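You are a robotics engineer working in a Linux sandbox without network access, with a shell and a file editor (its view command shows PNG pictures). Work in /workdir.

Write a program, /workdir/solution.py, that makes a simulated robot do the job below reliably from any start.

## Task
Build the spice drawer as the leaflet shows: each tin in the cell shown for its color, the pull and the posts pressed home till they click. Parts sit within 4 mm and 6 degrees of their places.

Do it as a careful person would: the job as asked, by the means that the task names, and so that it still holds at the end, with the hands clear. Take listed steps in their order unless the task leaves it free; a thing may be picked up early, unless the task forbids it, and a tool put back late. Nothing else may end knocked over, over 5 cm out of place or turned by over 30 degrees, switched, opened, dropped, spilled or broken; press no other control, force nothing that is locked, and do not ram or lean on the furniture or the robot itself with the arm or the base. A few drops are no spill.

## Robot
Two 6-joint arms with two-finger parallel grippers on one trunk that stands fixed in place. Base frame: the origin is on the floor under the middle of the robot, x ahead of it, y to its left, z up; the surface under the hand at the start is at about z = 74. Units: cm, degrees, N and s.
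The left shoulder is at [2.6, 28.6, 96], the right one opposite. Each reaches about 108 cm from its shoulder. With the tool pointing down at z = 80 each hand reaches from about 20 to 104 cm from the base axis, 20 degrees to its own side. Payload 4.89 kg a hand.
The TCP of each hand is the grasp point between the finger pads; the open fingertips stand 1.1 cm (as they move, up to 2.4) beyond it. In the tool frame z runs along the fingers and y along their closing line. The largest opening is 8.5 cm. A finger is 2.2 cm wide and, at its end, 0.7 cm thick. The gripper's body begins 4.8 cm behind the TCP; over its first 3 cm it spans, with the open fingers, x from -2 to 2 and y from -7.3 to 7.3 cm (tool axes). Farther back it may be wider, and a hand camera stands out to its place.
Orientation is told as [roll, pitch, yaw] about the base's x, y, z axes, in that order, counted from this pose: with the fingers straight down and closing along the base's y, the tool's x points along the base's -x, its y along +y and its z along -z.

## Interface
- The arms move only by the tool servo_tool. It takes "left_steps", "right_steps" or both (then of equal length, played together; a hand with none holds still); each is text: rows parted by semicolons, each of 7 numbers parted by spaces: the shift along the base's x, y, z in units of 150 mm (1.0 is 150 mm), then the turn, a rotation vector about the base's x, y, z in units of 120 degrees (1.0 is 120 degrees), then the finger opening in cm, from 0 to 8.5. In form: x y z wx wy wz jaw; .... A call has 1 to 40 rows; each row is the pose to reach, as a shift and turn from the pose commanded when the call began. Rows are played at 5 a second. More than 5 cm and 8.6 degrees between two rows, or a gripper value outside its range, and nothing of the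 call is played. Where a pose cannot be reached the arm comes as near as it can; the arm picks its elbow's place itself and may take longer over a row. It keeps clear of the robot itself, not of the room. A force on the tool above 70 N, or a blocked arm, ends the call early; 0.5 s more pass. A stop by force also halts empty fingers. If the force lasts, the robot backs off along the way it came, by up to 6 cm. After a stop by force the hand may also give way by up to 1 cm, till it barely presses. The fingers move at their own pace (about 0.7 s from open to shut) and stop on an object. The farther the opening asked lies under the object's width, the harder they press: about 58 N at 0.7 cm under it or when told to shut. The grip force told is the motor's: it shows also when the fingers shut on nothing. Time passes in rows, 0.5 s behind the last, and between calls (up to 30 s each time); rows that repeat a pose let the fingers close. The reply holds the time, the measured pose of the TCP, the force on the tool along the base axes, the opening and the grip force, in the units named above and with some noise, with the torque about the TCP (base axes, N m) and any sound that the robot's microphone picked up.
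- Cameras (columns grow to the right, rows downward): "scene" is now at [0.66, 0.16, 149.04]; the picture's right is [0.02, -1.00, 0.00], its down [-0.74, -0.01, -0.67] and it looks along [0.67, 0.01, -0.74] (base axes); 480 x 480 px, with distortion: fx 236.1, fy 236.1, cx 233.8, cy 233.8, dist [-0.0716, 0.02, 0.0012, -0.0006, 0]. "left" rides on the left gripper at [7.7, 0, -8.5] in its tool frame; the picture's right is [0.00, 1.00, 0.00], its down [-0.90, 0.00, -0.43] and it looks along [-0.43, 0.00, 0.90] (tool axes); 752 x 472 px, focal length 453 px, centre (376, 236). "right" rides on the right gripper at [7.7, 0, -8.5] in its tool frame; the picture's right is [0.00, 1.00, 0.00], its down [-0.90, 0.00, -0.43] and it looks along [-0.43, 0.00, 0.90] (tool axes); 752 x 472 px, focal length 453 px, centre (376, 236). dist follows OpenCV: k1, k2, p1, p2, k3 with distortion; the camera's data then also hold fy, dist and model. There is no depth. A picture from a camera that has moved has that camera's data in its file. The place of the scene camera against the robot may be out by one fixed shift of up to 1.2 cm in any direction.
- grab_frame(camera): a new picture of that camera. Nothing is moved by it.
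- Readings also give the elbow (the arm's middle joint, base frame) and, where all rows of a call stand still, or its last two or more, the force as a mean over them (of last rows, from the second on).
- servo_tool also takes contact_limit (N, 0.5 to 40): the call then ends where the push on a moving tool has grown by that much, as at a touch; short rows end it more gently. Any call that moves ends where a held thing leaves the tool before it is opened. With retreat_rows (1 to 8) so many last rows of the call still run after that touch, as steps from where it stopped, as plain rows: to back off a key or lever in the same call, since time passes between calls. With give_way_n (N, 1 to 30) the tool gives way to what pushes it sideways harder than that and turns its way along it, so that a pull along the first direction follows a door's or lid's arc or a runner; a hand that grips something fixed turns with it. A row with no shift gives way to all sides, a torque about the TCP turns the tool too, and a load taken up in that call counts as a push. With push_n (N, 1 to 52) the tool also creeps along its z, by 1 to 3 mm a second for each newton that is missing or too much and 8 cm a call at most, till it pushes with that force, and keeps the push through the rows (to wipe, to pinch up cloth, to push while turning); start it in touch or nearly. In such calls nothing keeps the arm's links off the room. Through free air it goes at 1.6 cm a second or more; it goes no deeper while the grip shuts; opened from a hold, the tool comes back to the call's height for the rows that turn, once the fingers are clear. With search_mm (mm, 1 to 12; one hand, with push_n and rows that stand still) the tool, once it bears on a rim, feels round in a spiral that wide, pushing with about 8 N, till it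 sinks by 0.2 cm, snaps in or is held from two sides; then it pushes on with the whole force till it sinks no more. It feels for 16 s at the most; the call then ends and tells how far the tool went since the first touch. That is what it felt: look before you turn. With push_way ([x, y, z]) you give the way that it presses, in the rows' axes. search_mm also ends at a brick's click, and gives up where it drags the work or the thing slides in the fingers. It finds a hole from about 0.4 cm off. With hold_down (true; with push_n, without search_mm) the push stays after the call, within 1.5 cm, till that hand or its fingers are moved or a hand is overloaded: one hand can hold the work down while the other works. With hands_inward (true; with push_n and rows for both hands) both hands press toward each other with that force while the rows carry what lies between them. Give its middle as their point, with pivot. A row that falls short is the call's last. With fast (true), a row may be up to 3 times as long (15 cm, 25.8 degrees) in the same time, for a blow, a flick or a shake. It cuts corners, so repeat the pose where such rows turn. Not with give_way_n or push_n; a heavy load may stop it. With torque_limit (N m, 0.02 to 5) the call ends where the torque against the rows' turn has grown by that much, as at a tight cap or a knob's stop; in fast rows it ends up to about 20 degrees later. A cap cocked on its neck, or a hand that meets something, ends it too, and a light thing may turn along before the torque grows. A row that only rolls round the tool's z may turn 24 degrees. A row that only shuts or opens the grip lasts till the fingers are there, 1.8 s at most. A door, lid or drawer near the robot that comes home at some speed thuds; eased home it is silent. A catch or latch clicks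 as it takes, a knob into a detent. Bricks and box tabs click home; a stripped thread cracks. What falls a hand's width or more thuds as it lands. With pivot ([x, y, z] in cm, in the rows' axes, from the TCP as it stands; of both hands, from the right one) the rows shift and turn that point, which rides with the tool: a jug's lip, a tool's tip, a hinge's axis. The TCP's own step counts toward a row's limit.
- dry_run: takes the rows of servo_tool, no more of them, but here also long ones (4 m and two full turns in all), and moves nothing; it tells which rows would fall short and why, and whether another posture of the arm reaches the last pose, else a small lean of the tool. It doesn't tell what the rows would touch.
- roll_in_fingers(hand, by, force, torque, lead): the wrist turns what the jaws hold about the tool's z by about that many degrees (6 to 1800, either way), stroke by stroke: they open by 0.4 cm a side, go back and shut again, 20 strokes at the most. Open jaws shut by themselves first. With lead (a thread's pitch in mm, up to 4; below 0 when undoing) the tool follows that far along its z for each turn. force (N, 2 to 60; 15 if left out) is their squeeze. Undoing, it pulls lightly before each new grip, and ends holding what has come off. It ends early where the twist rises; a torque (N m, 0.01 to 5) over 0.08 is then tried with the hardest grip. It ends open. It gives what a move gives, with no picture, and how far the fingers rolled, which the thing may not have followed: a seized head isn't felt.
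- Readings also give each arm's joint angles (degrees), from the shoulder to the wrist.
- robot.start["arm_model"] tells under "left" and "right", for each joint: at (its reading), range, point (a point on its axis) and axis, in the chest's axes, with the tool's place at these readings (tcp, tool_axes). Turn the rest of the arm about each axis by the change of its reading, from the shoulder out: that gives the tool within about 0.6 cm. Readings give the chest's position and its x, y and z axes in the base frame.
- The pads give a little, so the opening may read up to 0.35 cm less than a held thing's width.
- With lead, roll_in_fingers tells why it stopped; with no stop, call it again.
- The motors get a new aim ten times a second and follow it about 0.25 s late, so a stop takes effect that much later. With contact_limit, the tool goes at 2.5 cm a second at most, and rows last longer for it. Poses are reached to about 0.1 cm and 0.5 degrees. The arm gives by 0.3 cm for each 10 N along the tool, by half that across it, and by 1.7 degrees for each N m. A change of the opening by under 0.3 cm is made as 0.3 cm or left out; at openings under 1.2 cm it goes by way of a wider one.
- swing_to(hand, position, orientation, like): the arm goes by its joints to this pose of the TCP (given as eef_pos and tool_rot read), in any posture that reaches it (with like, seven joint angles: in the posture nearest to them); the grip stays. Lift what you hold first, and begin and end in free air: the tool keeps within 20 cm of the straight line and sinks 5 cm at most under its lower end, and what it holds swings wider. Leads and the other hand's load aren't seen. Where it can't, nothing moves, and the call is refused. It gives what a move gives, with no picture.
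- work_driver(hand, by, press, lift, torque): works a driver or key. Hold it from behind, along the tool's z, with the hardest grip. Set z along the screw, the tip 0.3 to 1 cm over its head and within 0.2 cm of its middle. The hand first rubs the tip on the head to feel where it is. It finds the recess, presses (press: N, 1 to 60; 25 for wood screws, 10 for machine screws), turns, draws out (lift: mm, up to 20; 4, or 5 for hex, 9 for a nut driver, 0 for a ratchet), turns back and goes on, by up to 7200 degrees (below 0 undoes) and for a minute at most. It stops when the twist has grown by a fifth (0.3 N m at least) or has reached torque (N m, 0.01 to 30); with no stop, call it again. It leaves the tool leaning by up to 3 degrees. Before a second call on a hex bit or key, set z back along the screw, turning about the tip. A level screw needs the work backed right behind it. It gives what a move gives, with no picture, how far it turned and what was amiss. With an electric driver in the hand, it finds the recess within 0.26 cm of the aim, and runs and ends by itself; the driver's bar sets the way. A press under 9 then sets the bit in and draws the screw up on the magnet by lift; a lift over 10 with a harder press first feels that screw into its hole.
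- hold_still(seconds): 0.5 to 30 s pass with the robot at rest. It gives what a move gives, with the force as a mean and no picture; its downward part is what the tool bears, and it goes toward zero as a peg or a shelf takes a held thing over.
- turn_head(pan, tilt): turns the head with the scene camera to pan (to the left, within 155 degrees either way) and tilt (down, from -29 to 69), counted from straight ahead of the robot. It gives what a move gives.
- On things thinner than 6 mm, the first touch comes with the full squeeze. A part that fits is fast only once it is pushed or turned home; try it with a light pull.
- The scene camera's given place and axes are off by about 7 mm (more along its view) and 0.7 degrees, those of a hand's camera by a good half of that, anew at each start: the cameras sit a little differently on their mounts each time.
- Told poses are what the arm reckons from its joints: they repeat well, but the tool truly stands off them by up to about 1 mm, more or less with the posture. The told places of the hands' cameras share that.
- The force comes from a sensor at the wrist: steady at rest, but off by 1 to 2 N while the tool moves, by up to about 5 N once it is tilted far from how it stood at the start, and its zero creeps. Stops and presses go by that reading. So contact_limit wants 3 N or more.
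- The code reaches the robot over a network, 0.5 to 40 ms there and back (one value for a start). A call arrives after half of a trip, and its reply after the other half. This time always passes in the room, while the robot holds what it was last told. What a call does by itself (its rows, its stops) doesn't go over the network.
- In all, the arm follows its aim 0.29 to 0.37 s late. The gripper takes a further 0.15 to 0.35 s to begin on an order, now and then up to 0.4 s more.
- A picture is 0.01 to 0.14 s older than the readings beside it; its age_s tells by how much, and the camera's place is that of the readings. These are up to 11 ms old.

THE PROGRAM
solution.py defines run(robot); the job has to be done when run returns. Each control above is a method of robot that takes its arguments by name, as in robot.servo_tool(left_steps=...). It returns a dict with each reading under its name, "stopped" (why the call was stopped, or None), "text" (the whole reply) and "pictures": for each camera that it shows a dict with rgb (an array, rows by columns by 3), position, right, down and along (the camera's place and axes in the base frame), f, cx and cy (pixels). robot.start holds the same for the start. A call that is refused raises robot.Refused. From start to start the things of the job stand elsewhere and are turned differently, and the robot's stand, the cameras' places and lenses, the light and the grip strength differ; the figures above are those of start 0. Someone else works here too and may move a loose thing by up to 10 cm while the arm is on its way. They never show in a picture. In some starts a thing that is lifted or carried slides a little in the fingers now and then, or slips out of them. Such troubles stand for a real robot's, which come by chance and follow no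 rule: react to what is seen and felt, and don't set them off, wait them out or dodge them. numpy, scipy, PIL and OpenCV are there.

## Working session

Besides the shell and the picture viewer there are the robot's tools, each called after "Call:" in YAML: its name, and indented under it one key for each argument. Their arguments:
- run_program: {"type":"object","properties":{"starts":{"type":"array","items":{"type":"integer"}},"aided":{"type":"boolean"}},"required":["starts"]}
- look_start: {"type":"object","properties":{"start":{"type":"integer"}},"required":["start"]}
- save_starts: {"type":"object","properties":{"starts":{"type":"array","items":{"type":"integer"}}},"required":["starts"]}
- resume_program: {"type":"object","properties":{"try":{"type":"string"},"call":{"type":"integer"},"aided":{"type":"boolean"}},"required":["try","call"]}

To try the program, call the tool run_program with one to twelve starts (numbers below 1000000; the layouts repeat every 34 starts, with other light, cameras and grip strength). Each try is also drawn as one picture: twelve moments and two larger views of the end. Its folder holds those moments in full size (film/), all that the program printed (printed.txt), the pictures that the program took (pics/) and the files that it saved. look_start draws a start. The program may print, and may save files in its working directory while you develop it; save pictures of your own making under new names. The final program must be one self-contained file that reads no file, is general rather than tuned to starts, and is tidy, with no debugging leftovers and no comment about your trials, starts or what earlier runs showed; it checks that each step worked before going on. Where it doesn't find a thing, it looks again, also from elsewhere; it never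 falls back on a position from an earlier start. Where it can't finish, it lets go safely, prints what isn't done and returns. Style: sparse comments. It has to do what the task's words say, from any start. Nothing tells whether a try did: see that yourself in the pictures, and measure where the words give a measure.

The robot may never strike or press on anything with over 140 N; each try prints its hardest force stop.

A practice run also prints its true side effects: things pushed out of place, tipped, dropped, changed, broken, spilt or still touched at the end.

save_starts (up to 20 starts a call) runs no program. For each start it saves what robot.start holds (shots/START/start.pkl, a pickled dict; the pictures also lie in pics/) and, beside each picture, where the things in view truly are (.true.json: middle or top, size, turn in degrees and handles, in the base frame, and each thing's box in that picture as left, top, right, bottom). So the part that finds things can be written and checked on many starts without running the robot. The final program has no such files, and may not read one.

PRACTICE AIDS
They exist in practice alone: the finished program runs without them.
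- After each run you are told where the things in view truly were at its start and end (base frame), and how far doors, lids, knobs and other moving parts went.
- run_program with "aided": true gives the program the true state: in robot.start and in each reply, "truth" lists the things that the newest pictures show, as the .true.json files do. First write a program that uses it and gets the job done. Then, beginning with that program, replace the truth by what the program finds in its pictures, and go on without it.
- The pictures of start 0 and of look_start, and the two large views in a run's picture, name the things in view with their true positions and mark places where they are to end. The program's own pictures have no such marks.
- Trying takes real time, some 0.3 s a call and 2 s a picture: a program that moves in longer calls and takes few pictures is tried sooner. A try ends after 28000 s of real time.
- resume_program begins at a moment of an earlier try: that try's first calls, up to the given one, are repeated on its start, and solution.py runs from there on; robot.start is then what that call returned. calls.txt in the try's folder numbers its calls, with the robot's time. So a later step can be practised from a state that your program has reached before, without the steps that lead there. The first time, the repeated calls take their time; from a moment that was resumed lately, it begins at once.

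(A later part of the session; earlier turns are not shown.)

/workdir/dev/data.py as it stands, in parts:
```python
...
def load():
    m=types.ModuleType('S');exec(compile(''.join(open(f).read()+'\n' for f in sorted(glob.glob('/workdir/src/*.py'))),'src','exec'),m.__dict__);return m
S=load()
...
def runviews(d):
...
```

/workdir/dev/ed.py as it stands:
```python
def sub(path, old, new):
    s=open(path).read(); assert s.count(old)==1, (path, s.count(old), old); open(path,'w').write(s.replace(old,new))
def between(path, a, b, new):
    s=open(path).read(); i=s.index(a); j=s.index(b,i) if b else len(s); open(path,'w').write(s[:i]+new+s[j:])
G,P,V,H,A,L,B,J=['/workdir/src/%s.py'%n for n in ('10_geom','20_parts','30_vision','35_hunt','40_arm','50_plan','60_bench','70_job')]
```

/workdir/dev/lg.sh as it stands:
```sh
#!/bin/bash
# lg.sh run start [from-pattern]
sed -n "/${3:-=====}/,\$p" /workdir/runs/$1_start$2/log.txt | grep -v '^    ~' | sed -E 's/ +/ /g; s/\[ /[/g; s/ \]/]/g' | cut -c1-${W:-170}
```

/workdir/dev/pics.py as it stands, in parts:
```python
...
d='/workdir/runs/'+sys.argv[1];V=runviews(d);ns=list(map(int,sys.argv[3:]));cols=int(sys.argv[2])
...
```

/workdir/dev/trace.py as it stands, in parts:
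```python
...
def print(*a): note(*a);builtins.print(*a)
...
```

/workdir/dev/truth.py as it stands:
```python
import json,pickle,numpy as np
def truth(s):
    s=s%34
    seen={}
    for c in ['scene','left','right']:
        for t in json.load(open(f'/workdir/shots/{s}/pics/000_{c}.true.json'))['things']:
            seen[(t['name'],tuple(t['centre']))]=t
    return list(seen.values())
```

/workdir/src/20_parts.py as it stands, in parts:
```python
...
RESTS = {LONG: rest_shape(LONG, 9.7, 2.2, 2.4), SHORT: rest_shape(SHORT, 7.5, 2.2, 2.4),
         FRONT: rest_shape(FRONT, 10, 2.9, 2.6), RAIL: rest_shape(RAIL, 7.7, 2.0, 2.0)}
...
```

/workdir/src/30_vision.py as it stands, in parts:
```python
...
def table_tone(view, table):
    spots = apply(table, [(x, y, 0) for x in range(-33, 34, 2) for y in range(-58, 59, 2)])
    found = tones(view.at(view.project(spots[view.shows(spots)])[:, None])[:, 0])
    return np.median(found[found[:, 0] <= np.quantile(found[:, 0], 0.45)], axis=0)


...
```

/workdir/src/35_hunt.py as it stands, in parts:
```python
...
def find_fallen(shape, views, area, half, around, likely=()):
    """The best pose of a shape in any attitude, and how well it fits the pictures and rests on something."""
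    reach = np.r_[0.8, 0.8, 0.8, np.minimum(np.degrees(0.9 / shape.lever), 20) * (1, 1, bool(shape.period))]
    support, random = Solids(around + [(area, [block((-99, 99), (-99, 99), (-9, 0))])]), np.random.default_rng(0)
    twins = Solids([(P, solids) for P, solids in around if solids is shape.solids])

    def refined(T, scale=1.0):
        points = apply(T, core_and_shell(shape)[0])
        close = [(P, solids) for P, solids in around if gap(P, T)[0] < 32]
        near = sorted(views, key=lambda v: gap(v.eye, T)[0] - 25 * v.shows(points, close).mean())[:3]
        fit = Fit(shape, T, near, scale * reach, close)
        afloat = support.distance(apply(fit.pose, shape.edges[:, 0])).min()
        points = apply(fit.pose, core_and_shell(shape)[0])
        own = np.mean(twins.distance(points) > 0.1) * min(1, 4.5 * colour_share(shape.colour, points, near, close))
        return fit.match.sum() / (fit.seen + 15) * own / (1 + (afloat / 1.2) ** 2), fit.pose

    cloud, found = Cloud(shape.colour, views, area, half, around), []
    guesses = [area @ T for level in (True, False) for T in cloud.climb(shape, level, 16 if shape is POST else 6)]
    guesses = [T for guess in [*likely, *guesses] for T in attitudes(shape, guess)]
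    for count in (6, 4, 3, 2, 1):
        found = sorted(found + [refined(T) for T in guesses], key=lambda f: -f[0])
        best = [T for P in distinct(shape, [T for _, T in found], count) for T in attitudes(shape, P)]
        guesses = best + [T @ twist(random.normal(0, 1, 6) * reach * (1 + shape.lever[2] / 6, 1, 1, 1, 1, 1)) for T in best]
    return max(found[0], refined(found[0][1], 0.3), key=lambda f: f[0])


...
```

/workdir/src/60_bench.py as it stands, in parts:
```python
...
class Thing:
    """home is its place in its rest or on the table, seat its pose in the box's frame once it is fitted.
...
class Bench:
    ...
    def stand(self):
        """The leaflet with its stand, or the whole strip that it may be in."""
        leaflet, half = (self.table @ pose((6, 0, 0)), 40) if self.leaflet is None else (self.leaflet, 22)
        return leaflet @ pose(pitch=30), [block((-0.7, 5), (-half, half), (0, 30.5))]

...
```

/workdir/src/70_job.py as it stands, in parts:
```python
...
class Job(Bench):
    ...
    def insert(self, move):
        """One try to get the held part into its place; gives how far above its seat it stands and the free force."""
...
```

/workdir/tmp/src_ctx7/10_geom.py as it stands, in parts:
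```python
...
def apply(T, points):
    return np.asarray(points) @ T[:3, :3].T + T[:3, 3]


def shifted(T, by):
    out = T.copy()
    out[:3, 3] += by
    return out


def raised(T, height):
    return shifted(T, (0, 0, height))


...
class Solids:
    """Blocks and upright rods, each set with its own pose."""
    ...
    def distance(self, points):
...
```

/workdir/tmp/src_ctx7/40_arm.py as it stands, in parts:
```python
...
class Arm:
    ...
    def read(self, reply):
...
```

```bash
cd /workdir; cat dev/data.py dev/t_hunt.py; sed -n 1,40p dev/falls.py; for s in 59 66 69 73 76 79; do echo "== $s"; dev/lg.sh 022 $s | grep -E "DROP|hunt|found|TROUBLE|FAILED" | cut -c1-130; done
```

```text
import json,glob,pickle,cv2,numpy as np,sys,os
sys.path.insert(0,'/workdir/dev')
from truth import truth
def pic(f):
    j=json.load(open(f[:-4]+'.json'));j['rgb']=cv2.imread(f)[...,::-1].copy();j['file']=f;return j
def files(d):
    fs=[f for f in sorted(glob.glob(d+'/pics/*.png')) if not os.path.basename(f).startswith('000')]
    L=json.load(open(d+'/log.json'));return list(zip(L['log'],fs)),np.array(L['table'])
sys.path.insert(0,'/workdir')
import types
def load():
    m=types.ModuleType('S');exec(compile(''.join(open(f).read()+'\n' for f in sorted(glob.glob('/workdir/src/*.py'))),'src','exec'),m.__dict__);return m
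S=load()
np.set_printoptions(precision=3,suppress=True,linewidth=200)
def num(d): return int(d.rstrip('/').split('start')[-1])
def views(d):
    st=pickle.load(open(f'/workdir/shots/{num(d)}/start.pkl','rb'));cams={h:S.Camera(st,h) for h in ('left','right')}
    fs,table=files(d);out=[]
    for t,f in fs:
        v=S.View(pic(f),cams['left' if 'left' in f else 'right'],8.5);v.tag=t;v.file=f;v.tone=S.table_tone(v,table);out.append(v)
    return out,cams,table
def true_things(n):
    out=[];names={'salt':'blue','curry':'yellow','basil':'green','paprika':'red'};posts=[]
    for t in truth(n):
        c=np.array(t['centre']);w=t['yaw'];k=t['name']
        mk=lambda sh,dw=0:S.pose((*c[:2],74+sh.top),w+dw)
        if 'box' in k: out.append((S.BOX,mk(S.BOX)@S.pose((.5,0,0))))
        elif 'long' in k: out.append((S.LONG,mk(S.LONG)))
        elif 'short' in k: out.append((S.SHORT,mk(S.SHORT)))
        elif 'front' in k: out.append((S.FRONT,mk(S.FRONT,-90)))
        elif 'pull' in k: out.append((S.PULL,mk(S.PULL,-90)))
        elif 'tin' in k: sh=S.TINS[names[k.split()[0]]];out.append((sh,mk(sh)))
        elif 'gallery' in k: out.append((S.RAIL,mk(S.RAIL)))
        elif 'post' in k: posts.append(mk(S.POST))
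    P=max(posts,key=lambda T:T[1,3])
    out+=[(S.POST,P@S.pose((4.2*i,0,0))) for i in range(4)]+[(S.POST_RACK,P@S.pose((6.3,0,-4.8)))]
    return out
def overlay(v,items,around=(),sc=2,g=0.6):
    im=cv2.resize(pic(v.file)['rgb'][...,::-1],None,fx=sc,fy=sc,interpolation=cv2.INTER_CUBIC);im=(255*(im/255.)**g).astype(np.uint8)
    for sh,T in items:
        e=S.Edges(v,sh,T,[(U,s.solids) for s,U in items if U is not T]+list(around))
        for p,m in zip(e.pixels,e.match()):
            cv2.circle(im,tuple(np.round(((p+.5)*sc-.5)*16).astype(int)),16,(0,255,0) if m>.4 else (0,0,255),-1,cv2.LINE_AA,4)
    return np.ascontiguousarray(im[::-1,::-1])
def calviews(d):
    V,cams,table=views(d)
    for h,e in pickle.load(open(f'/workdir/tmp/cal{num(d)}.pkl','rb')).items(): cams[h].error=e
    return V,cams,table
import copy
class Lazy(S.View):
    def __getattr__(s,k):
        if k!='image': raise AttributeError(k)
        s.image=cv2.GaussianBlur(cv2.imread(s.file)[...,::-1].astype(np.float32),(0,0),0.8);return s.image
def runviews(d):
    st=pickle.load(open(f'/workdir/shots/{num(d)%34}/start.pkl','rb')) if not os.path.exists(d+'/mounts.pkl') else None
    fs=[f for f in sorted(glob.glob(d+'/pics/*.png'),key=lambda f:int(os.path.basename(f).split('_')[0])) if not os.path.basename(f).startswith('000') and 'scene' not in f]
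    out={}
    for rec,f in zip(pickle.load(open(d+'/views.pkl','rb')),fs):
        n,name,err,fingers=rec[:4]
        if st: cam=S.Camera(st,name)
        else: cam=S.Camera.__new__(S.Camera);cam.name=name;cam.bias_turn,cam.bias_shift=pickle.load(open(d+'/mounts.pkl','rb'))[name];cam.tone=rec[4]
        cam.error=err;j=json.load(open(f[:-4]+'.json'));j['rgb']=np.zeros((4,4,3));v=Lazy(j,cam,8.5);del v.image;v.size=np.array([752,472]);v.fingers=fingers;v.file=f;v.number='#%d'%n;out[n]=v
    return out
from data import *
import time
names={s.name:s for s in [S.BOX,S.POST_RACK,*S.STOCK]}
rows=[]
want=sys.argv[1].split(',');starts=list(map(int,sys.argv[2:])) or (0,2,3,4,8,17)
for n in starts:
    d='/workdir/runs/018_start%d'%n;V=runviews(d);groups,spots,things,table=pickle.load(open(d+'/drops.pkl','rb'))
    around=[(T,s) for _,T,s,r in things]+[(T,r) for _,T,s,r in things if r]
    around.append((pickle.load(open(d+'/bench.pkl','rb'))[1]@S.pose(pitch=30),[S.block((-0.7,6),(-22,22),(0,30.5))]))
    sv=[V[int(x[1:])] for x in groups['survey']]
    for v in sv: v.tone=S.table_tone(v,table)
    ims=[]
    for k,(name,p,home) in enumerate(spots):
        if not any(w in name for w in want) or (name=='post' and spots[k-1][0]=='post'): continue
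        sh=names[name];t0=time.time()
        views=sv+[V[int(x[1:])] for x in groups[k]]
        F=S.find_fallen(sh,views,S.pose((*p[:2],74),S.angles(table)[0]),(20,20) if 'long' not in name else (26,26),around)
        q,T=F
        print(n,name,'%.0fs'%(time.time()-t0),'mid',S.apply(T,(sh.low+sh.high)/2).round(1),'z',T[:3,2].round(2),'%.2f'%q,flush=True)
        P=S.apply(T,S.core_and_shell(sh)[0])
        for v in sorted(views,key=lambda v:S.gap(v.eye,T)[0]-40*v.shows(P,around).mean())[:2]:
            im=overlay(v,[(sh,T)],around,sc=2);px=v.project(P).mean(0);h=int(np.clip(np.ptp(v.project(P),axis=0).max()*1.3,110,420))
            c=((v.size-px)*2);im=cv2.getRectSubPix(im,(2*h,2*h),tuple(map(float,c)));im=cv2.resize(im,(300,300),interpolation=cv2.INTER_AREA)
            cv2.putText(im,'%d %s'%(n,name),(5,15),0,.5,(0,255,255),1);ims.append(im)
    rows+=ims
while len(rows)%6: rows.append(rows[0]*0)
cv2.imwrite('../tmp/%s.png'%os.environ.get('O','v'),np.vstack([np.hstack(rows[i:i+6]) for i in range(0,len(rows),6)]))
# own rough drop model: where might a part that leaves the fingers during the carry end up
from t_plan import *
import mujoco
from scipy.spatial.transform import Rotation as Ro
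NAMES={s.name:s for s in [*S.STOCK,S.BOX,S.POST_RACK]}
def q(T): return '%f %f %f %f'%tuple(Ro.from_matrix(T[:3,:3]).as_quat()[[3,0,1,2]])
def geoms(solids,extra=''):
    return ''.join('<geom type="%s" pos="%f %f %f" size="%s" %s/>'%('cylinder' if s[6] else 'box',*s[:3]/100,' '.join(map(str,(s[[3,5]] if s[6] else s[3:6])/100)),extra) for s in solids)
def body(T,solids,free=False): return '<body pos="%f %f %f" quat="%s">%s%s</body>'%(*T[:3,3]/100,q(T),'<freejoint/>'*free,geoms(solids))
def fall(J,part,T,v,w,t=3.0):
    tab=S.raised(J.table,74-J.table[2,3])
    fixed=J.around(part)+[J.stand(),(tab,S.TABLE.solids+[S.block((-150,60),(-61.9,-90),(-74,50)),S.block((36,70),(-90,150),(-74,50))])]
    xml='<mujoco><option timestep="0.001" cone="elliptic"/><default><geom condim="6" friction="0.5 0.003 0.00005" solref="0.004 0.7" density="700"/></default><worldbody>'+body(T,part.shape.solids,True)+''.join(body(*f) for f in fixed if len(f[1]))+'</worldbody></mujoco>'
    m=mujoco.MjModel.from_xml_string(xml);d=mujoco.MjData(m);d.qvel[:3]=v/100;d.qvel[3:]=T[:3,:3].T@w
    mujoco.mj_step(m,d,int(t*1000));out=S.pose(d.qpos[:3]*100);out[:3,:3]=Ro.from_quat(d.qpos[[4,5,6,3]]).as_matrix();return out
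def state(J): return dict(table=J.table,leaflet=J.leaflet,plan=J.plan,things=[(t.shape.name,t.pose,t.home,t.at_home,t.seat) for t in J.things])
def restore(st,n=0):
    r=R();r.start=START;J=S.Job.__new__(S.Job);J.__dict__.update(BASE.__dict__);J.table,J.leaflet,J.plan=st['table'],st['leaflet'],st['plan'];J.things=[]
    for k,T,H,home,seat in st['things']:
        t=S.Thing(NAMES[k],H);t.pose=H if home else T;t.seat=seat;J.things.append(t)
    J.box=[t for t in J.things if t.shape is S.BOX][0];J.drawn=dict.fromkeys(S.STOCK,np.eye(4));return J
START=pickle.load(open('/workdir/shots/0/start.pkl','rb'));BASE=job(0)
if __name__=='__main__':
  out=[]
  for n in map(int,sys.argv[2:]):
    J=job(n);fake(J,[]);rng=np.random.default_rng(n)
    for sh,seat in sum(J.stages(),[]):
        if not J.stock(sh): continue
        try: m=J.choose(sh,seat)[0]
        except S.Trouble: J.stock(sh)[0].seat=seat;J.set_box(J.box.pose);continue
        a=S.backed(m.part.pose@m.grip,m.how.lift+1.5);pl=J.carrier(m,True)
        goal=next(J.peeks(m,pl),None) if hasattr(J,'peeks') else None
        path=pl.route(a,goal,m.width) if goal is not None else None
        for k in range(2 if path and sh is not S.FRONT else 0):
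            i=rng.integers(min(2,len(path)-1),min(len(path),11));A,B=([a]+path)[i]@S.inv(m.grip),path[i]@S.inv(m.grip)
            T=fall(J,m.part,S.raised(B,-1.5),(B-A)[:3,3]*5,np.radians(S.untwist(B@S.inv(A))[3:])*5+rng.normal(0,.5,3))
            st=state(J);st.update(n=n,part=J.things.index(m.part),seat=seat,T=T,at=B);out.append(st)
        m.part.seat=m.seat;J.use(m.arm);J.set_box(J.box.pose)
    pickle.dump(out,open('../tmp/falls%s.pkl'%sys.argv[1],'wb'))
== 59
DROP long divider 1 [86.54 -4.53 89.7]
TROUBLE the long divider slipped out of the fingers
hunt long divider ['#92', '#94', '#96'] q 0.38 off 9.0 [94.1 -3.37 77.24] [-0. -0.01 1.]
hunt long divider ['#98', '#100', '#102'] q 0.55 off 0.0 [94.09 -3.36 77.2] [0. 0. 1.]
found long divider [94.09 -3.36 77.3] [92.31 -0. 0.]
DROP short divider 5 [67.76 20.35 97.36]
TROUBLE the short divider slipped out of the fingers
hunt short divider ['#155', '#157', '#159'] q 0.69 off 11.3 [71.07 31.13 75.27] [-0. -0.92 0.4]
found short divider [71.07 31.13 75.27] [-179.66 0.15 -66.21]
DROP short divider 2 [67.71 36.46 97.46]
TROUBLE the short divider slipped out of the fingers
hunt short divider ['#212', '#214', '#216'] q 0.63 off 0.0 [71.09 31.13 75.24] [0. -0.92 0.39]
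found short divider [71.09 31.13 75.24] [-179.56 -0.08 -66.75]
hunt short divider ['#218', '#220', '#222'] q 0.56 off 4.6 [72.14 40.42 77.32] [0. -0. 1.]
found short divider [72.14 40.42 77.3] [173.78 -0. -0.]
TROUBLE no arm can bring the short divider to its place
hunt short divider ['#265', '#267', '#269'] q 0.65 off 0.0 [71.1 31.13 75.24] [0. -0.92 0.39]
found short divider [71.1 31.13 75.24] [-179.53 -0.02 -66.94]
TROUBLE no arm can bring the short divider to its place
hunt short divider ['#289', '#291', '#293'] q 0.64 off 0.0 [71.1 31.13 75.26] [0. -0.92 0.4]
found short divider [71.1 31.13 75.26] [-179.55 -0.13 -66.55]
FAILED short divider no plan
DROP pull 2 [85.98 26.06 91.41]
TROUBLE the pull slipped out of the fingers
hunt pull ['#349', '#351', '#354'] q 0.67 off 14.0 [97.16 34.53 75.07] [-0.01 0.5 0.86]
hunt pull ['#356', '#358', '#360'] q 0.74 off 0.0 [97.2 34.51 74.99] [-0. 0.49 0.87]
found pull [97.2 34.51 74.99] [83.06 0.23 29.03]
TROUBLE no arm can bring the pull to its place
hunt pull ['#380', '#382', '#384'] q 0.71 off 0.1 [97.14 34.55 75.13] [-0. 0.51 0.86]
found pull [97.14 34.55 75.13] [83.39 0.07 30.58]
TROUBLE no arm can bring the pull to its place
hunt pull ['#404', '#406', '#408'] q 0.71 off 0.0 [97.16 34.53 75.07] [-0.01 0.5 0.87]
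found pull [97.16 34.53 75.07] [83.21 0.33 30.11]
FAILED pull no plan
DROP red tin 3 [65.92 -16.29 95.84]
TROUBLE the red tin slipped out of the fingers
hunt red tin ['#509', '#511', '#513'] q 0.58 off 9.7 [74.56 -12.08 76.83] [0.99 -0.16 -0.]
found red tin [74.56 -12.08 76.8] [169.95 90. 180.]
DROP post 3 [73.73 -16.74 93.09]
TROUBLE the post slipped out of the fingers
hunt post ['#579', '#581', '#583'] q 0.20 off 11.1 [65.53 -9.28 74.95] [0. 1. 0.02]
hunt post ['#585', '#587', '#589'] q 0.20 off 16.1 [71.88 5.53 78.01] [-0.58 0.81 0.08]
hunt post ['#609', '#611', '#613'] q 0.28 off 0.0 [59.92 -37.12 76.97] [0.16 -0.44 0.89]
hunt post ['#615', '#617', '#619'] q 0.36 off 4.9 [64.25 -39.48 76.52] [-1. -0. -0.06]
hunt post ['#638', '#640', '#642'] q 0.34 off 8.7 [122.77 43.32 74.86] [-0.19 -0.97 -0.12]
found post [64.25 -39.48 76.52] [170.93 90. -180.]
TROUBLE the fingers missed the post
hunt post ['#670', '#672', '#674'] q 0.26 off 0.4 [63.91 -39.37 76.74] [-0.98 -0. 0.2]
hunt post ['#676', '#678', '#680'] q 0.27 off 0.2 [64.12 -39.34 76.92] [-0.99 -0.01 -0.15]
hunt post ['#699', '#702', '#704'] q 0.27 off 1.1 [68.17 5.54 75.53] [-1. 0. 0.02]
hunt post ['#706', '#708', '#710'] q 0.41 off 4.2 [70.94 8.74 74.5] [0.04 1. 0.04]
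found post [70.94 8.74 74.7] [-0.88 90. 0.]
TROUBLE no arm can bring the post to its place
hunt post ['#813', '#815', '#817'] q 0.26 off 12.6 [79.97 17.5 78.24] [0.15 -0.17 0.97]
hunt post ['#819', '#821', '#823'] q 0.35 off 10.5 [73.31 9.35 76.86] [-0.05 0.67 0.74]
hunt post ['#844', '#846', '#848'] q 0.28 off 0.2 [64.36 -39.48 76.45] [-1. -0. 0.01]
hunt post ['#850', '#852', '#854'] q 0.31 off 0.0 [64.37 -39.49 76.46] [-1. 0. 0.1]
hunt post ['#873', '#876', '#879'] q 0.33 off 2.9 [122.58 46.28 75.55] [-0.81 -0.26 -0.53]
found post [73.31 9.35 76.86] [94.63 42.23 0.]
TROUBLE no arm can bring the post to its place
hunt post ['#899', '#901', '#903'] q 0.29 off 10.9 [79.54 18.28 74.95] [0.99 -0. -0.12]
hunt post ['#905', '#907', '#909'] q 0.29 off 11.4 [73.36 8.74 76.03] [-0.84 -0. 0.55]
hunt post ['#930', '#932', '#934'] q 0.36 off 50.3 [73.46 8.82 75.25] [-0.98 -0.03 -0.22]
hunt post ['#937', '#940', '#942'] q 0.26 off 4.7 [70.09 5.53 75.09] [0.99 -0.02 -0.16]
hunt post ['#964', '#966', '#969'] q 0.33 off 3.9 [122.37 50.99 75.52] [0.21 -0.88 -0.44]
found post [122.37 50.99 75.52] [-118.24 64.01 -180.]
FAILED post no plan
TROUBLE the rail is not where it was
DROP rail 1 [65.33 -33.6 90.44]
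TROUBLE the rail slipped out of the fingers
hunt rail ['#1022', '#1024', '#1026'] q 0.70 off 7.3 [66.81 -41.86 76.06] [0. -0.03 1.]
found rail [66.81 -41.86 76.1] [-5.84 -0. -0.]
TROUBLE the fingers missed the rail
hunt rail ['#1053', '#1055', '#1057'] q 0.87 off 3.9 [69.51 -39.08 76.17] [0.01 -0.08 1.]
found rail [69.51 -39.08 76.1] [169.11 -0. -0.01]
TROUBLE no arm can bring the rail to its place
DROP rail 5 [71.48 -35.6 90.61]
TROUBLE the rail slipped out of the fingers
hunt rail ['#1131', '#1133', '#1135'] q 0.55 off 2.9 [66. -40.29 76.04] [-0. 0.02 1.]
found rail [66. -40.29 76.1] [-164.68 0. 0.]
== 66
DROP long divider 3 [71.45 3.14 92.26]
TROUBLE the long divider slipped out of the fingers
hunt long divider ['#68', '#70', '#72'] q 0.27 off 14.9 [81.29 -7.78 77.89] [-0.1 -0.63 0.77]
hunt long divider ['#74', '#76', '#78'] q 0.33 off 1.0 [81.55 -6.84 77.99] [-0.09 -0.54 0.84]
hunt long divider ['#98', '#100', '#102'] q 0.43 off 22.0 [77.77 16.2 77.42] [0.01 -0.05 -1.]
hunt long divider ['#104', '#107', '#109'] q 0.42 off 8.3 [78.3 7.94 78.42] [0. 0.05 1.]
found long divider [78.3 7.94 78.42] [-90.15 -0. -180.]
TROUBLE the fingers missed the long divider
hunt long divider ['#136', '#138', '#141'] q 0.35 off 3.6 [78.56 4.38 79.14] [-0. 0.17 -0.99]
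hunt long divider ['#143', '#145', '#147'] q 0.40 off 0.1 [78.45 4.37 77.42] [-0. 0.01 -1.]
hunt long divider ['#149', '#151', '#153'] q 0.43 off 2.5 [78.2 6.83 77.56] [-0. -0.11 -0.99]
found long divider [78.2 6.83 77.56] [-90.11 0. -179.99]
DROP long divider 2 [78.91 2.07 90.61]
TROUBLE the long divider slipped out of the fingers
hunt long divider ['#185', '#187', '#190'] q 0.41 off 16.3 [90.98 -3.21 77.89] [0. 0.28 0.96]
hunt long divider ['#192', '#194', '#196'] q 0.35 off 15.7 [78.31 6.02 78.08] [-0. 0.05 1.]
hunt long divider ['#216', '#218', '#220'] q 0.39 off 14.5 [78.18 6.88 77.34] [-0. -0.1 -0.99]
hunt long divider ['#222', '#225', '#227'] q 0.47 off 2.5 [78.45 4.36 77.58] [0.01 0. 1.]
found long divider [78.45 4.36 77.3] [89.9 -0. 0.]
hunt long divider ['#229', '#231', '#233'] q 0.36 off 12.7 [91.31 -1.28 77.13] [-0.01 0.33 -0.94]
hunt long divider ['#235', '#237', '#239'] q 0.30 off 31.5 [60.57 -8.28 77.34] [0.08 0.16 0.98]
hunt long divider ['#259', '#261', '#263'] q 0.36 off 0.5 [91.71 -0.83 77.4] [-0.02 -0.49 -0.87]
hunt long divider ['#265', '#267', '#269'] q 0.33 off 0.4 [91.44 -1.06 77.62] [0.01 0.46 0.89]
hunt long divider ['#289', '#291', '#293'] q 0.32 off 1.7 [91.99 -0.61 76.49] [0.01 0.45 -0.9]
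found long divider [91.71 -0.83 77.4] [-87.29 0.93 -150.38]
TROUBLE the fingers missed the long divider
hunt long divider ['#320', '#322', '#324'] q 0.45 off 0.1 [78.4 4.35 77.67] [0. -0. -1.]
hunt long divider ['#326', '#328', '#330'] q 0.47 off 0.0 [78.4 4.34 77.7] [0. -0. 1.]
hunt long divider ['#332', '#334', '#336'] q 0.44 off 0.1 [78.43 4.39 77.61] [0. 0. -1.]
found long divider [78.4 4.34 77.7] [89.83 -0. 180.]
hunt long divider ['#338', '#340', '#342'] q 0.28 off 24.3 [69.45 -10.47 79.6] [-0. 0.02 -1.]
hunt long divider ['#345', '#347', '#350'] q 0.25 off 0.5 [69.95 -10.53 80.05] [0.04 -0. 1.]
hunt long divider ['#369', '#371', '#373'] q 0.26 off 18.1 [76.73 -10.52 79.84] [0.03 0. 1.]
hunt long divider ['#376', '#379', '#381'] q 0.37 off 5.6 [71.17 -9.82 77.22] [-0.03 -0.01 1.]
found long divider [71.17 -9.82 77.3] [179.87 0. -0.]
TROUBLE the fingers missed the long divider
hunt long divider ['#408', '#410', '#412'] q 0.47 off 15.8 [93.11 -1.39 76.67] [-0.01 -0.35 -0.94]
hunt long divider ['#414', '#416', '#418'] q 0.42 off 15.8 [78.34 4.34 77.74] [0.01 0. 1.]
hunt long divider ['#420', '#422', '#424'] q 0.44 off 0.1 [78.43 4.38 77.62] [0. 0. 1.]
found long divider [78.43 4.38 77.3] [89.87 -0. 0.]
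hunt long divider ['#427', '#429', '#431'] q 0.46 off 24.5 [92.86 1.54 77.52] [-0.05 -0.35 0.94]
hunt long divider ['#433', '#435', '#437'] q 0.43 off 3.1 [91.58 -1.3 77.27] [0. 0.14 0.99]
hunt long divider ['#439', '#441', '#443'] q 0.43 off 0.0 [91.57 -1.3 77.26] [0. 0.14 0.99]
found long divider [91.58 -1.3 77.3] [88.86 -0. 0.02]
TROUBLE no arm can bring the long divider to its place
hunt long divider ['#487', '#489', '#491'] q 0.53 off 0.1 [78.36 4.39 76.73] [0.03 0. 1.]
found long divider [78.36 4.39 76.7] [89.91 -0. 0.]
TROUBLE no arm can bring the long divider to its place
hunt long divider ['#511', '#513', '#515'] q 0.38 off 0.0 [78.38 4.36 77.69] [-0. 0. 1.]
hunt long divider ['#517', '#519', '#521'] q 0.42 off 0.0 [78.38 4.35 77.72] [0. -0. 1.]
hunt long divider ['#523', '#525', '#527'] q 0.41 off 0.2 [78.19 4.35 77.33] [0. -0.11 0.99]
found long divider [78.38 4.35 77.72] [89.81 -0. 180.]
FAILED long divider no plan
== 69
DROP long divider 2 [79. 3. 90.68]
TROUBLE the long divider slipped out of the fingers
hunt long divider ['#95', '#97', '#99'] q 0.15 off 8.2 [87.01 5.78 75.12] [0.03 0.95 -0.32]
hunt long divider ['#101', '#103', '#105'] q 0.17 off 14.5 [73.25 10.25 77.56] [0. -0.02 -1.]
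hunt long divider ['#125', '#127', '#129'] q 0.20 off 30.4 [82.57 -27.96 77.65] [-0.01 -0.91 -0.42]
hunt long divider ['#132', '#135', '#137'] q 0.20 off 3.4 [84.15 -30.98 78.49] [-0. -0.47 -0.89]
hunt long divider ['#156', '#158', '#160'] q 0.20 off 32.9 [84.15 -30.98 78.49] [-0. -0.47 -0.89]
FAILED long divider the long divider was not found
Stopped: the long divider was not found. Not fitted: front, blue tin, yellow tin, green tin, red tin, short divider, short divider
== 73
DROP long divider 2 [81.28 1.03 90.61]
TROUBLE the long divider slipped out of the fingers
hunt long divider ['#93', '#95', '#97'] q 0.56 off 11.5 [92.83 2.65 77.27] [0. 0. 1.]
found long divider [92.83 2.65 77.3] [-93.59 -0. 0.]
DROP short divider 1 [67.35 38.87 97.39]
TROUBLE the short divider slipped out of the fingers
hunt short divider ['#150', '#152', '#154'] q 0.51 off 0.4 [72.4 39.36 77.31] [-0. 0.01 1.]
hunt short divider ['#156', '#158', '#160'] q 0.58 off 0.0 [72.42 39.38 77.56] [-0.04 0. 1.]
found short divider [72.42 39.38 77.3] [4.87 0. 0.]
DROP pull 3 [86.75 21.41 91.33]
TROUBLE the pull slipped out of the fingers
hunt pull ['#287', '#289', '#291'] q 0.62 off 5.9 [92.68 21.12 75.91] [0. 1. -0.02]
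found pull [92.68 21.12 75.9] [62.19 -0. 90.]
DROP blue tin 1 [70.3 -44.33 95.89]
TROUBLE the blue tin slipped out of the fingers
hunt blue tin ['#357', '#359', '#361'] q 0.69 off 6.2 [75.76 -48. 76.86] [-1. 0.01 -0.01]
found blue tin [75.76 -48. 76.8] [-169.58 90. -180.]
DROP green tin 3 [69.04 -16.86 95.91]
TROUBLE the green tin slipped out of the fingers
hunt green tin ['#445', '#447', '#450'] q 0.55 off 18.3 [73.55 -34.56 77.88] [0.14 -0.92 0.36]
hunt green tin ['#452', '#454', '#456'] q 0.54 off 0.0 [73.51 -34.58 77.92] [0.14 -0.92 0.36]
found green tin [73.51 -34.58 77.92] [-16.74 69.15 0.]
TROUBLE the post is not where it was
DROP post 3 [69.67 -19.39 93.24]
TROUBLE the post slipped out of the fingers
hunt post ['#582', '#584', '#586'] q 0.48 off 15.9 [78.94 -32.33 77.07] [0.24 -0.97 -0.01]
hunt post ['#588', '#590', '#592'] q 0.50 off 0.0 [78.95 -32.31 77.07] [0.24 -0.97 -0.01]
found post [78.95 -32.31 77.07] [100.57 90. 180.]
DROP rail 5 [68.14 -19.49 90.89]
TROUBLE the rail slipped out of the fingers
hunt rail ['#717', '#719', '#721'] q 0.78 off 12.4 [73.52 -28.88 76.74] [0.16 0.99 0.06]
hunt rail ['#723', '#725', '#727'] q 0.80 off 0.0 [73.51 -28.89 76.69] [-0.16 -0.99 0.03]
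found rail [73.51 -28.89 76.69] [-157.11 9.2 -88.51]
DROP rail 4 [70.82 -25.86 90.8]
TROUBLE the rail slipped out of the fingers
hunt rail ['#789', '#791', '#793'] q 0.72 off 13.0 [74.83 -36.45 75.48] [-0.08 -0.01 1.]
hunt rail ['#795', '#797', '#800'] q 0.70 off 0.0 [74.82 -36.48 75.51] [0.08 0.03 1.]
found rail [74.82 -36.48 75.51] [-168.63 -4.65 1.99]
== 76
DROP short divider 3 [64.69 33.42 97.42]
TROUBLE the short divider slipped out of the fingers
hunt short divider ['#125', '#127', '#130'] q 0.53 off 9.1 [68.39 41.47 77.37] [0. 0.01 1.]
found short divider [68.39 41.47 77.3] [-12.55 -0. 0.]
DROP short divider 2 [64.85 41.91 97.44]
TROUBLE the short divider slipped out of the fingers
hunt short divider ['#184', '#186', '#188'] q 0.47 off 4.5 [69.33 45.33 77.33] [-0. -0.13 0.99]
hunt short divider ['#190', '#192', '#194'] q 0.47 off 0.0 [69.33 45.35 77.39] [0. 0.13 0.99]
hunt short divider ['#196', '#198', '#200'] q 0.49 off 0.0 [69.33 45.35 77.35] [-0. -0.13 0.99]
found short divider [69.33 45.35 77.3] [-12.29 0. -0.02]
TROUBLE the short divider is not where it was
TROUBLE the fingers missed the yellow tin
DROP red tin 5 [82.17 -21.03 95.89]
TROUBLE the red tin slipped out of the fingers
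hunt red tin ['#454', '#456', '#459'] q 0.64 off 7.7 [88.47 -25.51 77.72] [-0. 0. 1.]
found red tin [88.47 -25.51 77.9] [58.77 0. 0.]
DROP post 2 [79.38 -23.5 93.12]
TROUBLE the post slipped out of the fingers
hunt post ['#515', '#517', '#519'] q 0.50 off 11.6 [83.36 -34.38 77.] [0. 1. 0.01]
hunt post ['#521', '#523', '#525'] q 0.49 off 0.0 [83.35 -34.39 77.06] [-0.57 0.82 0.01]
found post [83.36 -34.38 77.] [10.75 90. 0.]
DROP post 1 [81.24 -20.33 93.04]
TROUBLE the post slipped out of the fingers
hunt post ['#633', '#635', '#638'] q 0.43 off 17.1 [82.11 -37.05 77.4] [0.57 0.42 0.71]
hunt post ['#640', '#642', '#645'] q 0.33 off 1.5 [81.58 -38.43 76.67] [0.07 1. 0.04]
hunt post ['#665', '#667', '#669'] q 0.32 off 0.1 [82.13 -37. 78.14] [0.46 0.31 0.83]
hunt post ['#671', '#673', '#675'] q 0.42 off 0.1 [82.21 -37. 77.54] [0.47 0.33 0.82]
found post [82.21 -37. 77.54] [178.31 35.16 0.]
TROUBLE the fingers missed the post
hunt post ['#702', '#704', '#706'] q 0.34 off 0.0 [82.19 -37. 77.66] [-0.58 0. -0.81]
hunt post ['#708', '#710', '#713'] q 0.43 off 3.4 [79.91 -39.48 75.81] [-0.77 0.64 0.01]
hunt post ['#715', '#717', '#719'] q 0.43 off 0.1 [79.87 -39.41 75.85] [-0.77 0.64 -0.05]
found post [79.87 -39.41 75.85] [88.26 90. 180.]
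DROP post 5 [79.71 1.61 92.99]
TROUBLE the post slipped out of the fingers
hunt post ['#751', '#753', '#755'] q 0.36 off 3.9 [82.82 -36.87 77.48] [-0.19 0.2 0.96]
hunt post ['#757', '#759', '#762'] q 0.51 off 22.2 [80.03 -14.83 74.66] [-0.61 -0.79 0.01]
hunt post ['#764', '#766', '#768'] q 0.41 off 0.0 [80.03 -14.84 74.68] [1. -0. 0.01]
hunt post ['#770', '#773', '#775'] q 0.49 off 0.0 [80.03 -14.83 74.66] [-1. -0. 0.02]
found post [80.03 -14.83 74.7] [-89.54 90. 0.]
hunt post ['#777', '#779', '#781'] q 0.29 off 16.9 [79.44 -14.86 77.21] [0.67 -0.12 0.73]
hunt post ['#783', '#785', '#787'] q 0.31 off 0.6 [79.99 -14.91 75.64] [-0.01 -0.99 -0.12]
hunt post ['#807', '#809', '#811'] q 0.44 off 0.2 [79.95 -39.23 75.57] [0.92 -0.29 -0.26]
found post [79.95 -39.23 75.57] [90.7 75.11 -180.]
TROUBLE no arm can bring the post to its place
hunt post ['#866', '#868', '#870'] q 0.37 off 0.0 [79.94 -39.2 75.63] [-0.97 0.01 -0.25]
hunt post ['#872', '#874', '#876'] q 0.42 off 0.2 [79.85 -39.42 75.8] [-1. -0.01 -0.05]
hunt post ['#878', '#880', '#882'] q 0.44 off 0.0 [79.88 -39.43 75.77] [-1. -0.01 -0.04]
found post [79.88 -39.43 75.77] [88.82 90. 180.]
TROUBLE no arm can bring the post to its place
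hunt post ['#902', '#904', '#906'] q 0.33 off 0.2 [79.97 -39.3 75.62] [-0.98 0.02 -0.18]
hunt post ['#908', '#910', '#912'] q 0.42 off 0.1 [79.9 -39.4 75.75] [-1. 0.01 -0.07]
hunt post ['#914', '#916', '#918'] q 0.44 off 0.0 [79.87 -39.4 75.86] [-1. 0.01 -0.05]
found post [79.87 -39.4 75.86] [89.52 90. -180.]
FAILED post no plan
== 79
DROP long divider 2 [80.67 3.15 93.19]
TROUBLE the long divider slipped out of the fingers
hunt long divider ['#75', '#77', '#79'] q 0.28 off 12.7 [91.52 -6.87 77.38] [-0.02 0.26 -0.96]
hunt long divider ['#81', '#83', '#85'] q 0.30 off 10.6 [89.56 3.51 77.08] [0.02 0.41 -0.91]
hunt long divider ['#105', '#107', '#109'] q 0.43 off 12.2 [79.1 4.47 78.25] [-0.11 -0.11 0.99]
hunt long divider ['#111', '#113', '#115'] q 0.47 off 0.1 [79.14 4.37 77.89] [-0.14 -0.11 0.98]
found long divider [79.14 4.37 77.89] [90.42 8.2 -6.21]
TROUBLE no arm can bring the long divider to its place
hunt long divider ['#160', '#162', '#164'] q 0.40 off 0.3 [79.14 4.67 77.65] [0.01 0.12 -0.99]
hunt long divider ['#166', '#168', '#170'] q 0.41 off 0.1 [79.21 4.73 77.38] [0. 0.1 -0.99]
hunt long divider ['#172', '#174', '#176'] q 0.35 off 15.9 [92.34 -4.32 78.43] [-0.01 0.8 -0.6]
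hunt long divider ['#178', '#180', '#182'] q 0.46 off 17.9 [79.28 7.94 76.98] [0. -0.04 1.]
found long divider [79.21 4.73 77.38] [91.34 -0. 179.99]
TROUBLE no arm can bring the long divider to its place
hunt long divider ['#202', '#204', '#206'] q 0.40 off 6.7 [80.88 -1.75 77.43] [-0. 0.08 -1.]
hunt long divider ['#208', '#210', '#212'] q 0.25 off 9.5 [89.36 2.46 77.28] [0. -0.28 0.96]
hunt long divider ['#232', '#234', '#236'] q 0.36 off 13.5 [78.64 4.16 78.16] [-0.03 0.06 -1.]
hunt long divider ['#238', '#240', '#242'] q 0.33 off 0.8 [79.39 4.04 78.65] [-0.05 -0. -1.]
found long divider [80.88 -1.75 77.3] [91.3 0. -0.]
TROUBLE the fingers missed the long divider
hunt long divider ['#270', '#272', '#274'] q 0.29 off 13.2 [92.94 -6.5 78.27] [0.02 -0.8 0.61]
hunt long divider ['#276', '#278', '#280'] q 0.38 off 39.9 [53.02 -6.24 82.31] [-0.17 0.98 -0.07]
hunt long divider ['#300', '#302', '#304'] q 0.26 off 6.3 [92.68 -5.97 78.42] [-0.05 0.79 -0.61]
hunt long divider ['#306', '#308', '#310'] q 0.32 off 1.3 [94.01 -5.79 78.7] [-0. 0.52 -0.85]
hunt long divider ['#330', '#332', '#334'] q 0.29 off 6.3 [92.7 -5.96 78.18] [-0.05 0.77 -0.64]
found long divider [94.01 -5.79 78.7] [103.23 0.01 148.57]
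TROUBLE the fingers missed the long divider
hunt long divider ['#361', '#363', '#365'] q 0.31 off 3.8 [92.52 -2.34 78.61] [0.01 0.61 -0.79]
hunt long divider ['#367', '#369', '#371'] q 0.31 off 0.9 [91.65 -2.33 78.73] [0.01 0.62 -0.79]
hunt long divider ['#391', '#393', '#395'] q 0.25 off 6.4 [92.8 -6.11 78.2] [-0.01 0.79 -0.61]
hunt long divider ['#397', '#399', '#401'] q 0.29 off 0.6 [92.78 -6.67 78.34] [-0.01 -0.76 0.65]
hunt long divider ['#421', '#423', '#425'] q 0.31 off 23.1 [91.3 -0.29 78.24] [0. -0.76 0.64]
FAILED long divider the long divider was not found
Stopped: the long divider was not found. Not fitted: front, blue tin, yellow tin, green tin, red tin, short divider, short divider
```

```bash
cd /workdir; cat dev/t_plan.py | head -40; ls runs/022_start66; python3 - <<'E'
import pickle
for n in (66,69,79):
    D=pickle.load(open(f'/workdir/runs/022_start{n}/states.pkl','rb'))
    print(n,[(d['kind'],d['n']) for d in D][:10])
E
cat dev/pics.py
```

```text
from data import *
import time
S.note=lambda *a:None
class R: pass
def job(n):
    r=R();r.start=pickle.load(open(f'/workdir/shots/{n}/start.pkl','rb'));J=S.Job(r)
    J.table_doubt=0;J.plan={'red': (-9.9, 0.0), 'green': (-3.3, 6.6), 'blue': (9.9, 0.0), 'yellow': (3.3, -6.6)}
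    fs=[f for f in sorted(glob.glob('/workdir/runs/*/bench.pkl')) if num(os.path.dirname(f))%34==n]
    if fs:
        J.table,J.leaflet,th=pickle.load(open(fs[-1],'rb'));names={s.name:s for s in [*S.STOCK,S.BOX,S.POST_RACK]}
        J.things=[S.Thing(names[k],T) for k,T in th]
    else:
        yaw=round(S.angles(J.table)[0]/15)*15;J.table=S.pose(J.table[:3,3],yaw)@S.pose((1.7,1.5,0))
        J.things=[S.Thing(s,T) for s,T in true_things(n)]
        far=max(S.apply(S.inv(J.table),S.apply(t.pose,[(13,0,0),(-13,0,0)]))[:,0].max() for t in J.things if t.shape is S.LONG)
        J.leaflet=J.table@S.pose((max(10,far+3),0,.5))
    J.box=[t for t in J.things if t.shape is S.BOX][0];return J
def fake(J,out):
    def play(self,poses,jaw=None,**k): self.now=poses[-1];return True
    S.Arm.play=play;S.Arm.look=lambda s:None;J.sight=J.look_again=lambda *a:None
    S.note=lambda *a:out.append('[draw %s %.1f %s>%s]'%(a[2][0],a[3],a[4],a[5])) if a[0]=='draw' else None
if __name__=='__main__':
  for n in map(int,sys.argv[1:]):
    J=job(n);out=[];t=time.time();fake(J,out)
    for sh,seat in sum(J.stages(),[]):
        if not J.stock(sh): out.append(sh.name[:2]+':?');continue
        try: m=J.choose(sh,seat)[0]
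        except S.Trouble: out.append(sh.name[:2]+':NONE');p=J.stock(sh)[0];p.seat=seat
        else:
            m.part.seat=m.seat;J.use(m.arm);a=S.angles(m.grip@S.DOWN)
            if m.cost>3.5: out.append('%s%s%d'%(sh.name[0],m.arm.name[0].upper(),round(a[1]))+('/%d'%round(np.linalg.norm(m.grip[:2,3])) if sh is S.LONG else '')+('d%g'%m.drop if m.drop else '')+'(%.0f)'%m.cost)
        J.set_box(J.box.pose)
    print(n,' '.join(out),'%.0fs'%(time.time()-t),flush=True)
bench.pkl
calls.txt
film
film.png
log.txt
mounts.pkl
pics
printed.txt
solution.py
states.pkl
views.pkl
66 [('choose', 37), ('hunt', 66), ('choose', 109), ('hunt', 134), ('choose', 153), ('hunt', 183), ('hunt', 227), ('choose', 293), ('hunt', 318), ('hunt', 336)]
69 [('choose', 40), ('choose', 63), ('hunt', 93)]
79 [('choose', 43), ('hunt', 73), ('choose', 115), ('choose', 140), ('hunt', 158), ('choose', 182), ('hunt', 200), ('choose', 242), ('hunt', 268), ('choose', 334)]
from data import *
d='/workdir/runs/'+sys.argv[1];V=runviews(d);ns=list(map(int,sys.argv[3:]));cols=int(sys.argv[2])
ims=[]
for n in ns:
    k=min(x for x in V if x>=n);im=pic(V[k].file)['rgb'][::-1,::-1,::-1].astype(float)
    im=(255*np.clip(im/np.quantile(im,.995),0,1)**0.65).astype(np.uint8).copy();cv2.putText(im,str(k),(5,20),0,.7,(0,255,255),2);ims.append(im)
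while len(ims)%cols: ims.append(ims[0]*0)
cv2.imwrite('/workdir/tmp/v.png',np.vstack([np.hstack(ims[i:i+cols]) for i in range(0,len(ims),cols)]))
```

```bash
cd /workdir/dev; cat > t_h2.py <<'E'
# benchmark of find_fallen on recorded hunts
from t_plan import *
import re
NAMES={s.name:s for s in [*S.STOCK,S.BOX,S.POST_RACK]}
def restore(st):
    J=S.Job.__new__(S.Job);J.table,J.leaflet,J.plan=st['table'],st['leaflet'],st['plan'];J.things=[];J.table_doubt=0
    for k,T,H,home,seat in st['things']:
        t=S.Thing(NAMES[k],H);t.pose=H if home else T;t.seat=seat;J.things.append(t)
    J.box=[t for t in J.things if t.shape is S.BOX][0];return J
def hunts(run):
    d='/workdir/runs/'+run;V=runviews(d);log=open(d+'/log.txt').read().split('\n');out=[]
    D=[x for x in pickle.load(open(d+'/states.pkl','rb')) if x['kind']=='hunt']
    H=[(list(map(int,re.findall(r'#(\d+)',l))),l) for l in log if l.startswith('hunt ')]
    for k,st in enumerate(D):
        end=D[k+1]['n'] if k+1<len(D) else 1e9
        groups=[g for g,l in H if g and st['n']<g[0]<=end]
        sv=[V[int(x[1:])] for x in st['survey']]
        for v in sv: v.tone=S.table_tone(v,st['table'])
        out.append((st,sv,[[V[i] for i in g] for g in groups]))
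    return out
CASES=[('022_start59',0,(94.1,-3.4,77.3)),('022_start66',0,(82.8,-.3,75.5)),('022_start69',0,(92.5,1.5,76.3)),('022_start79',0,(89.3,-.8,77.3)),
('022_start73',0,(92.8,2.65,77.3)),('022_start59',1,(71.1,31.1,75.3)),('022_start73',1,(72.4,39.4,77.3)),('022_start76',0,(68.4,41.5,77.3)),('022_start76',1,(69.3,45.3,77.3))]
if __name__=='__main__':
  for i in (map(int,sys.argv[1:]) if sys.argv[1:] else range(len(CASES))):
    run,k,true=CASES[i];st,sv,groups=hunts(run)[k];J=restore(st);part=J.things[st['part']];sh=part.shape
    around=J.around(part)+[J.stand()];table=S.raised(J.table,74-J.table[2,3])
    for a in range(min(len(groups),2)):
        views=groups[a]+(groups[a-1] if a else [])
        place=np.r_[S.apply(part.pose,sh.middle)[:2],74];area=S.shifted(table,place-table[:3,3]);t=time.time()
        q,T=S.find_fallen(sh,views+sv,area,[20+sh.high[0]/2]*2,around,[part.pose,part.home])
        m=S.apply(T,sh.middle);print(i,run,sh.name,[v.number for v in groups[a]],'q %.2f'%q,m.round(1),T[2,:3].round(2),'err %.1f'%np.linalg.norm(m-true),'%.0fs'%(time.time()-t),flush=True)
E
cat > /tmp/e.py <<'E'
import sys;sys.path.insert(0,'/workdir/dev')
from ed import *
sub(H,"""    twins = Solids([(P, solids) for P, solids in around if solids is shape.solids])
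""","""    twins = Solids([(P, solids) for P, solids in around if solids is shape.solids])
    others = Solids([(P, solids) for P, solids in around if solids is not RESTS.get(shape)])
""")
sub(H,"own = np.mean(twins.distance(points) > 0.1) * min(","own = np.mean((twins.distance(points) > 0.1) & (others.distance(points) > -0.1)) ** 2 * min(")
E
python3 /tmp/e.py; (python3 t_h2.py 0 1 2 3 > ../tmp/h1.txt & python3 t_h2.py 4 5 6 7 8 > ../tmp/h2.txt; wait); cat ../tmp/h1.txt ../tmp/h2.txt
```

```text
0 022_start59 long divider ['#92', '#94', '#96'] q 0.38 [94.1 -3.4 77.2] [-0.   -0.01  1.  ] err 0.1 56s
0 022_start59 long divider ['#98', '#100', '#102'] q 0.55 [94.1 -3.4 77.2] [-0. -0.  1.] err 0.1 53s
1 022_start66 long divider ['#68', '#70', '#72'] q 0.25 [81.3 -7.8 77.9] [-0.1  -0.63  0.77] err 8.0 47s
1 022_start66 long divider ['#74', '#76', '#78'] q 0.30 [90.7 -6.  79.4] [ 0.06  0.33 -0.94] err 10.5 58s
2 022_start69 long divider ['#95', '#97', '#99'] q 0.15 [87.   5.8 75.1] [ 0.03  0.95 -0.32] err 7.1 49s
2 022_start69 long divider ['#101', '#103', '#105'] q 0.44 [79.9  2.5 78.2] [-0.03  0.25 -0.97] err 12.8 59s
3 022_start79 long divider ['#75', '#77', '#79'] q 0.28 [91.5 -6.9 77.4] [-0.02  0.26 -0.96] err 6.5 53s
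3 022_start79 long divider ['#81', '#83', '#85'] q 0.30 [89.6  3.5 77.1] [ 0.02  0.41 -0.91] err 4.3 28s
4 022_start73 long divider ['#93', '#95', '#97'] q 0.56 [92.8  2.7 77.3] [0. 0. 1.] err 0.0 65s
5 022_start59 short divider ['#155', '#157', '#159'] q 0.69 [71.1 31.1 75.3] [-0.   -0.92  0.4 ] err 0.0 57s
6 022_start73 short divider ['#150', '#152', '#154'] q 0.51 [72.4 39.4 77.3] [-0.    0.01  1.  ] err 0.0 46s
6 022_start73 short divider ['#156', '#158', '#160'] q 0.58 [72.4 39.4 77.6] [-0.04  0.    1.  ] err 0.3 51s
7 022_start76 short divider ['#125', '#127', '#130'] q 0.53 [68.4 41.5 77.4] [0.   0.01 1.  ] err 0.1 52s
8 022_start76 short divider ['#184', '#186', '#188'] q 0.47 [69.3 45.3 77.3] [-0.   -0.13  0.99] err 0.1 51s
8 022_start76 short divider ['#190', '#192', '#194'] q 0.47 [69.3 45.3 77.4] [-0.    0.13  0.99] err 0.1 48s
```

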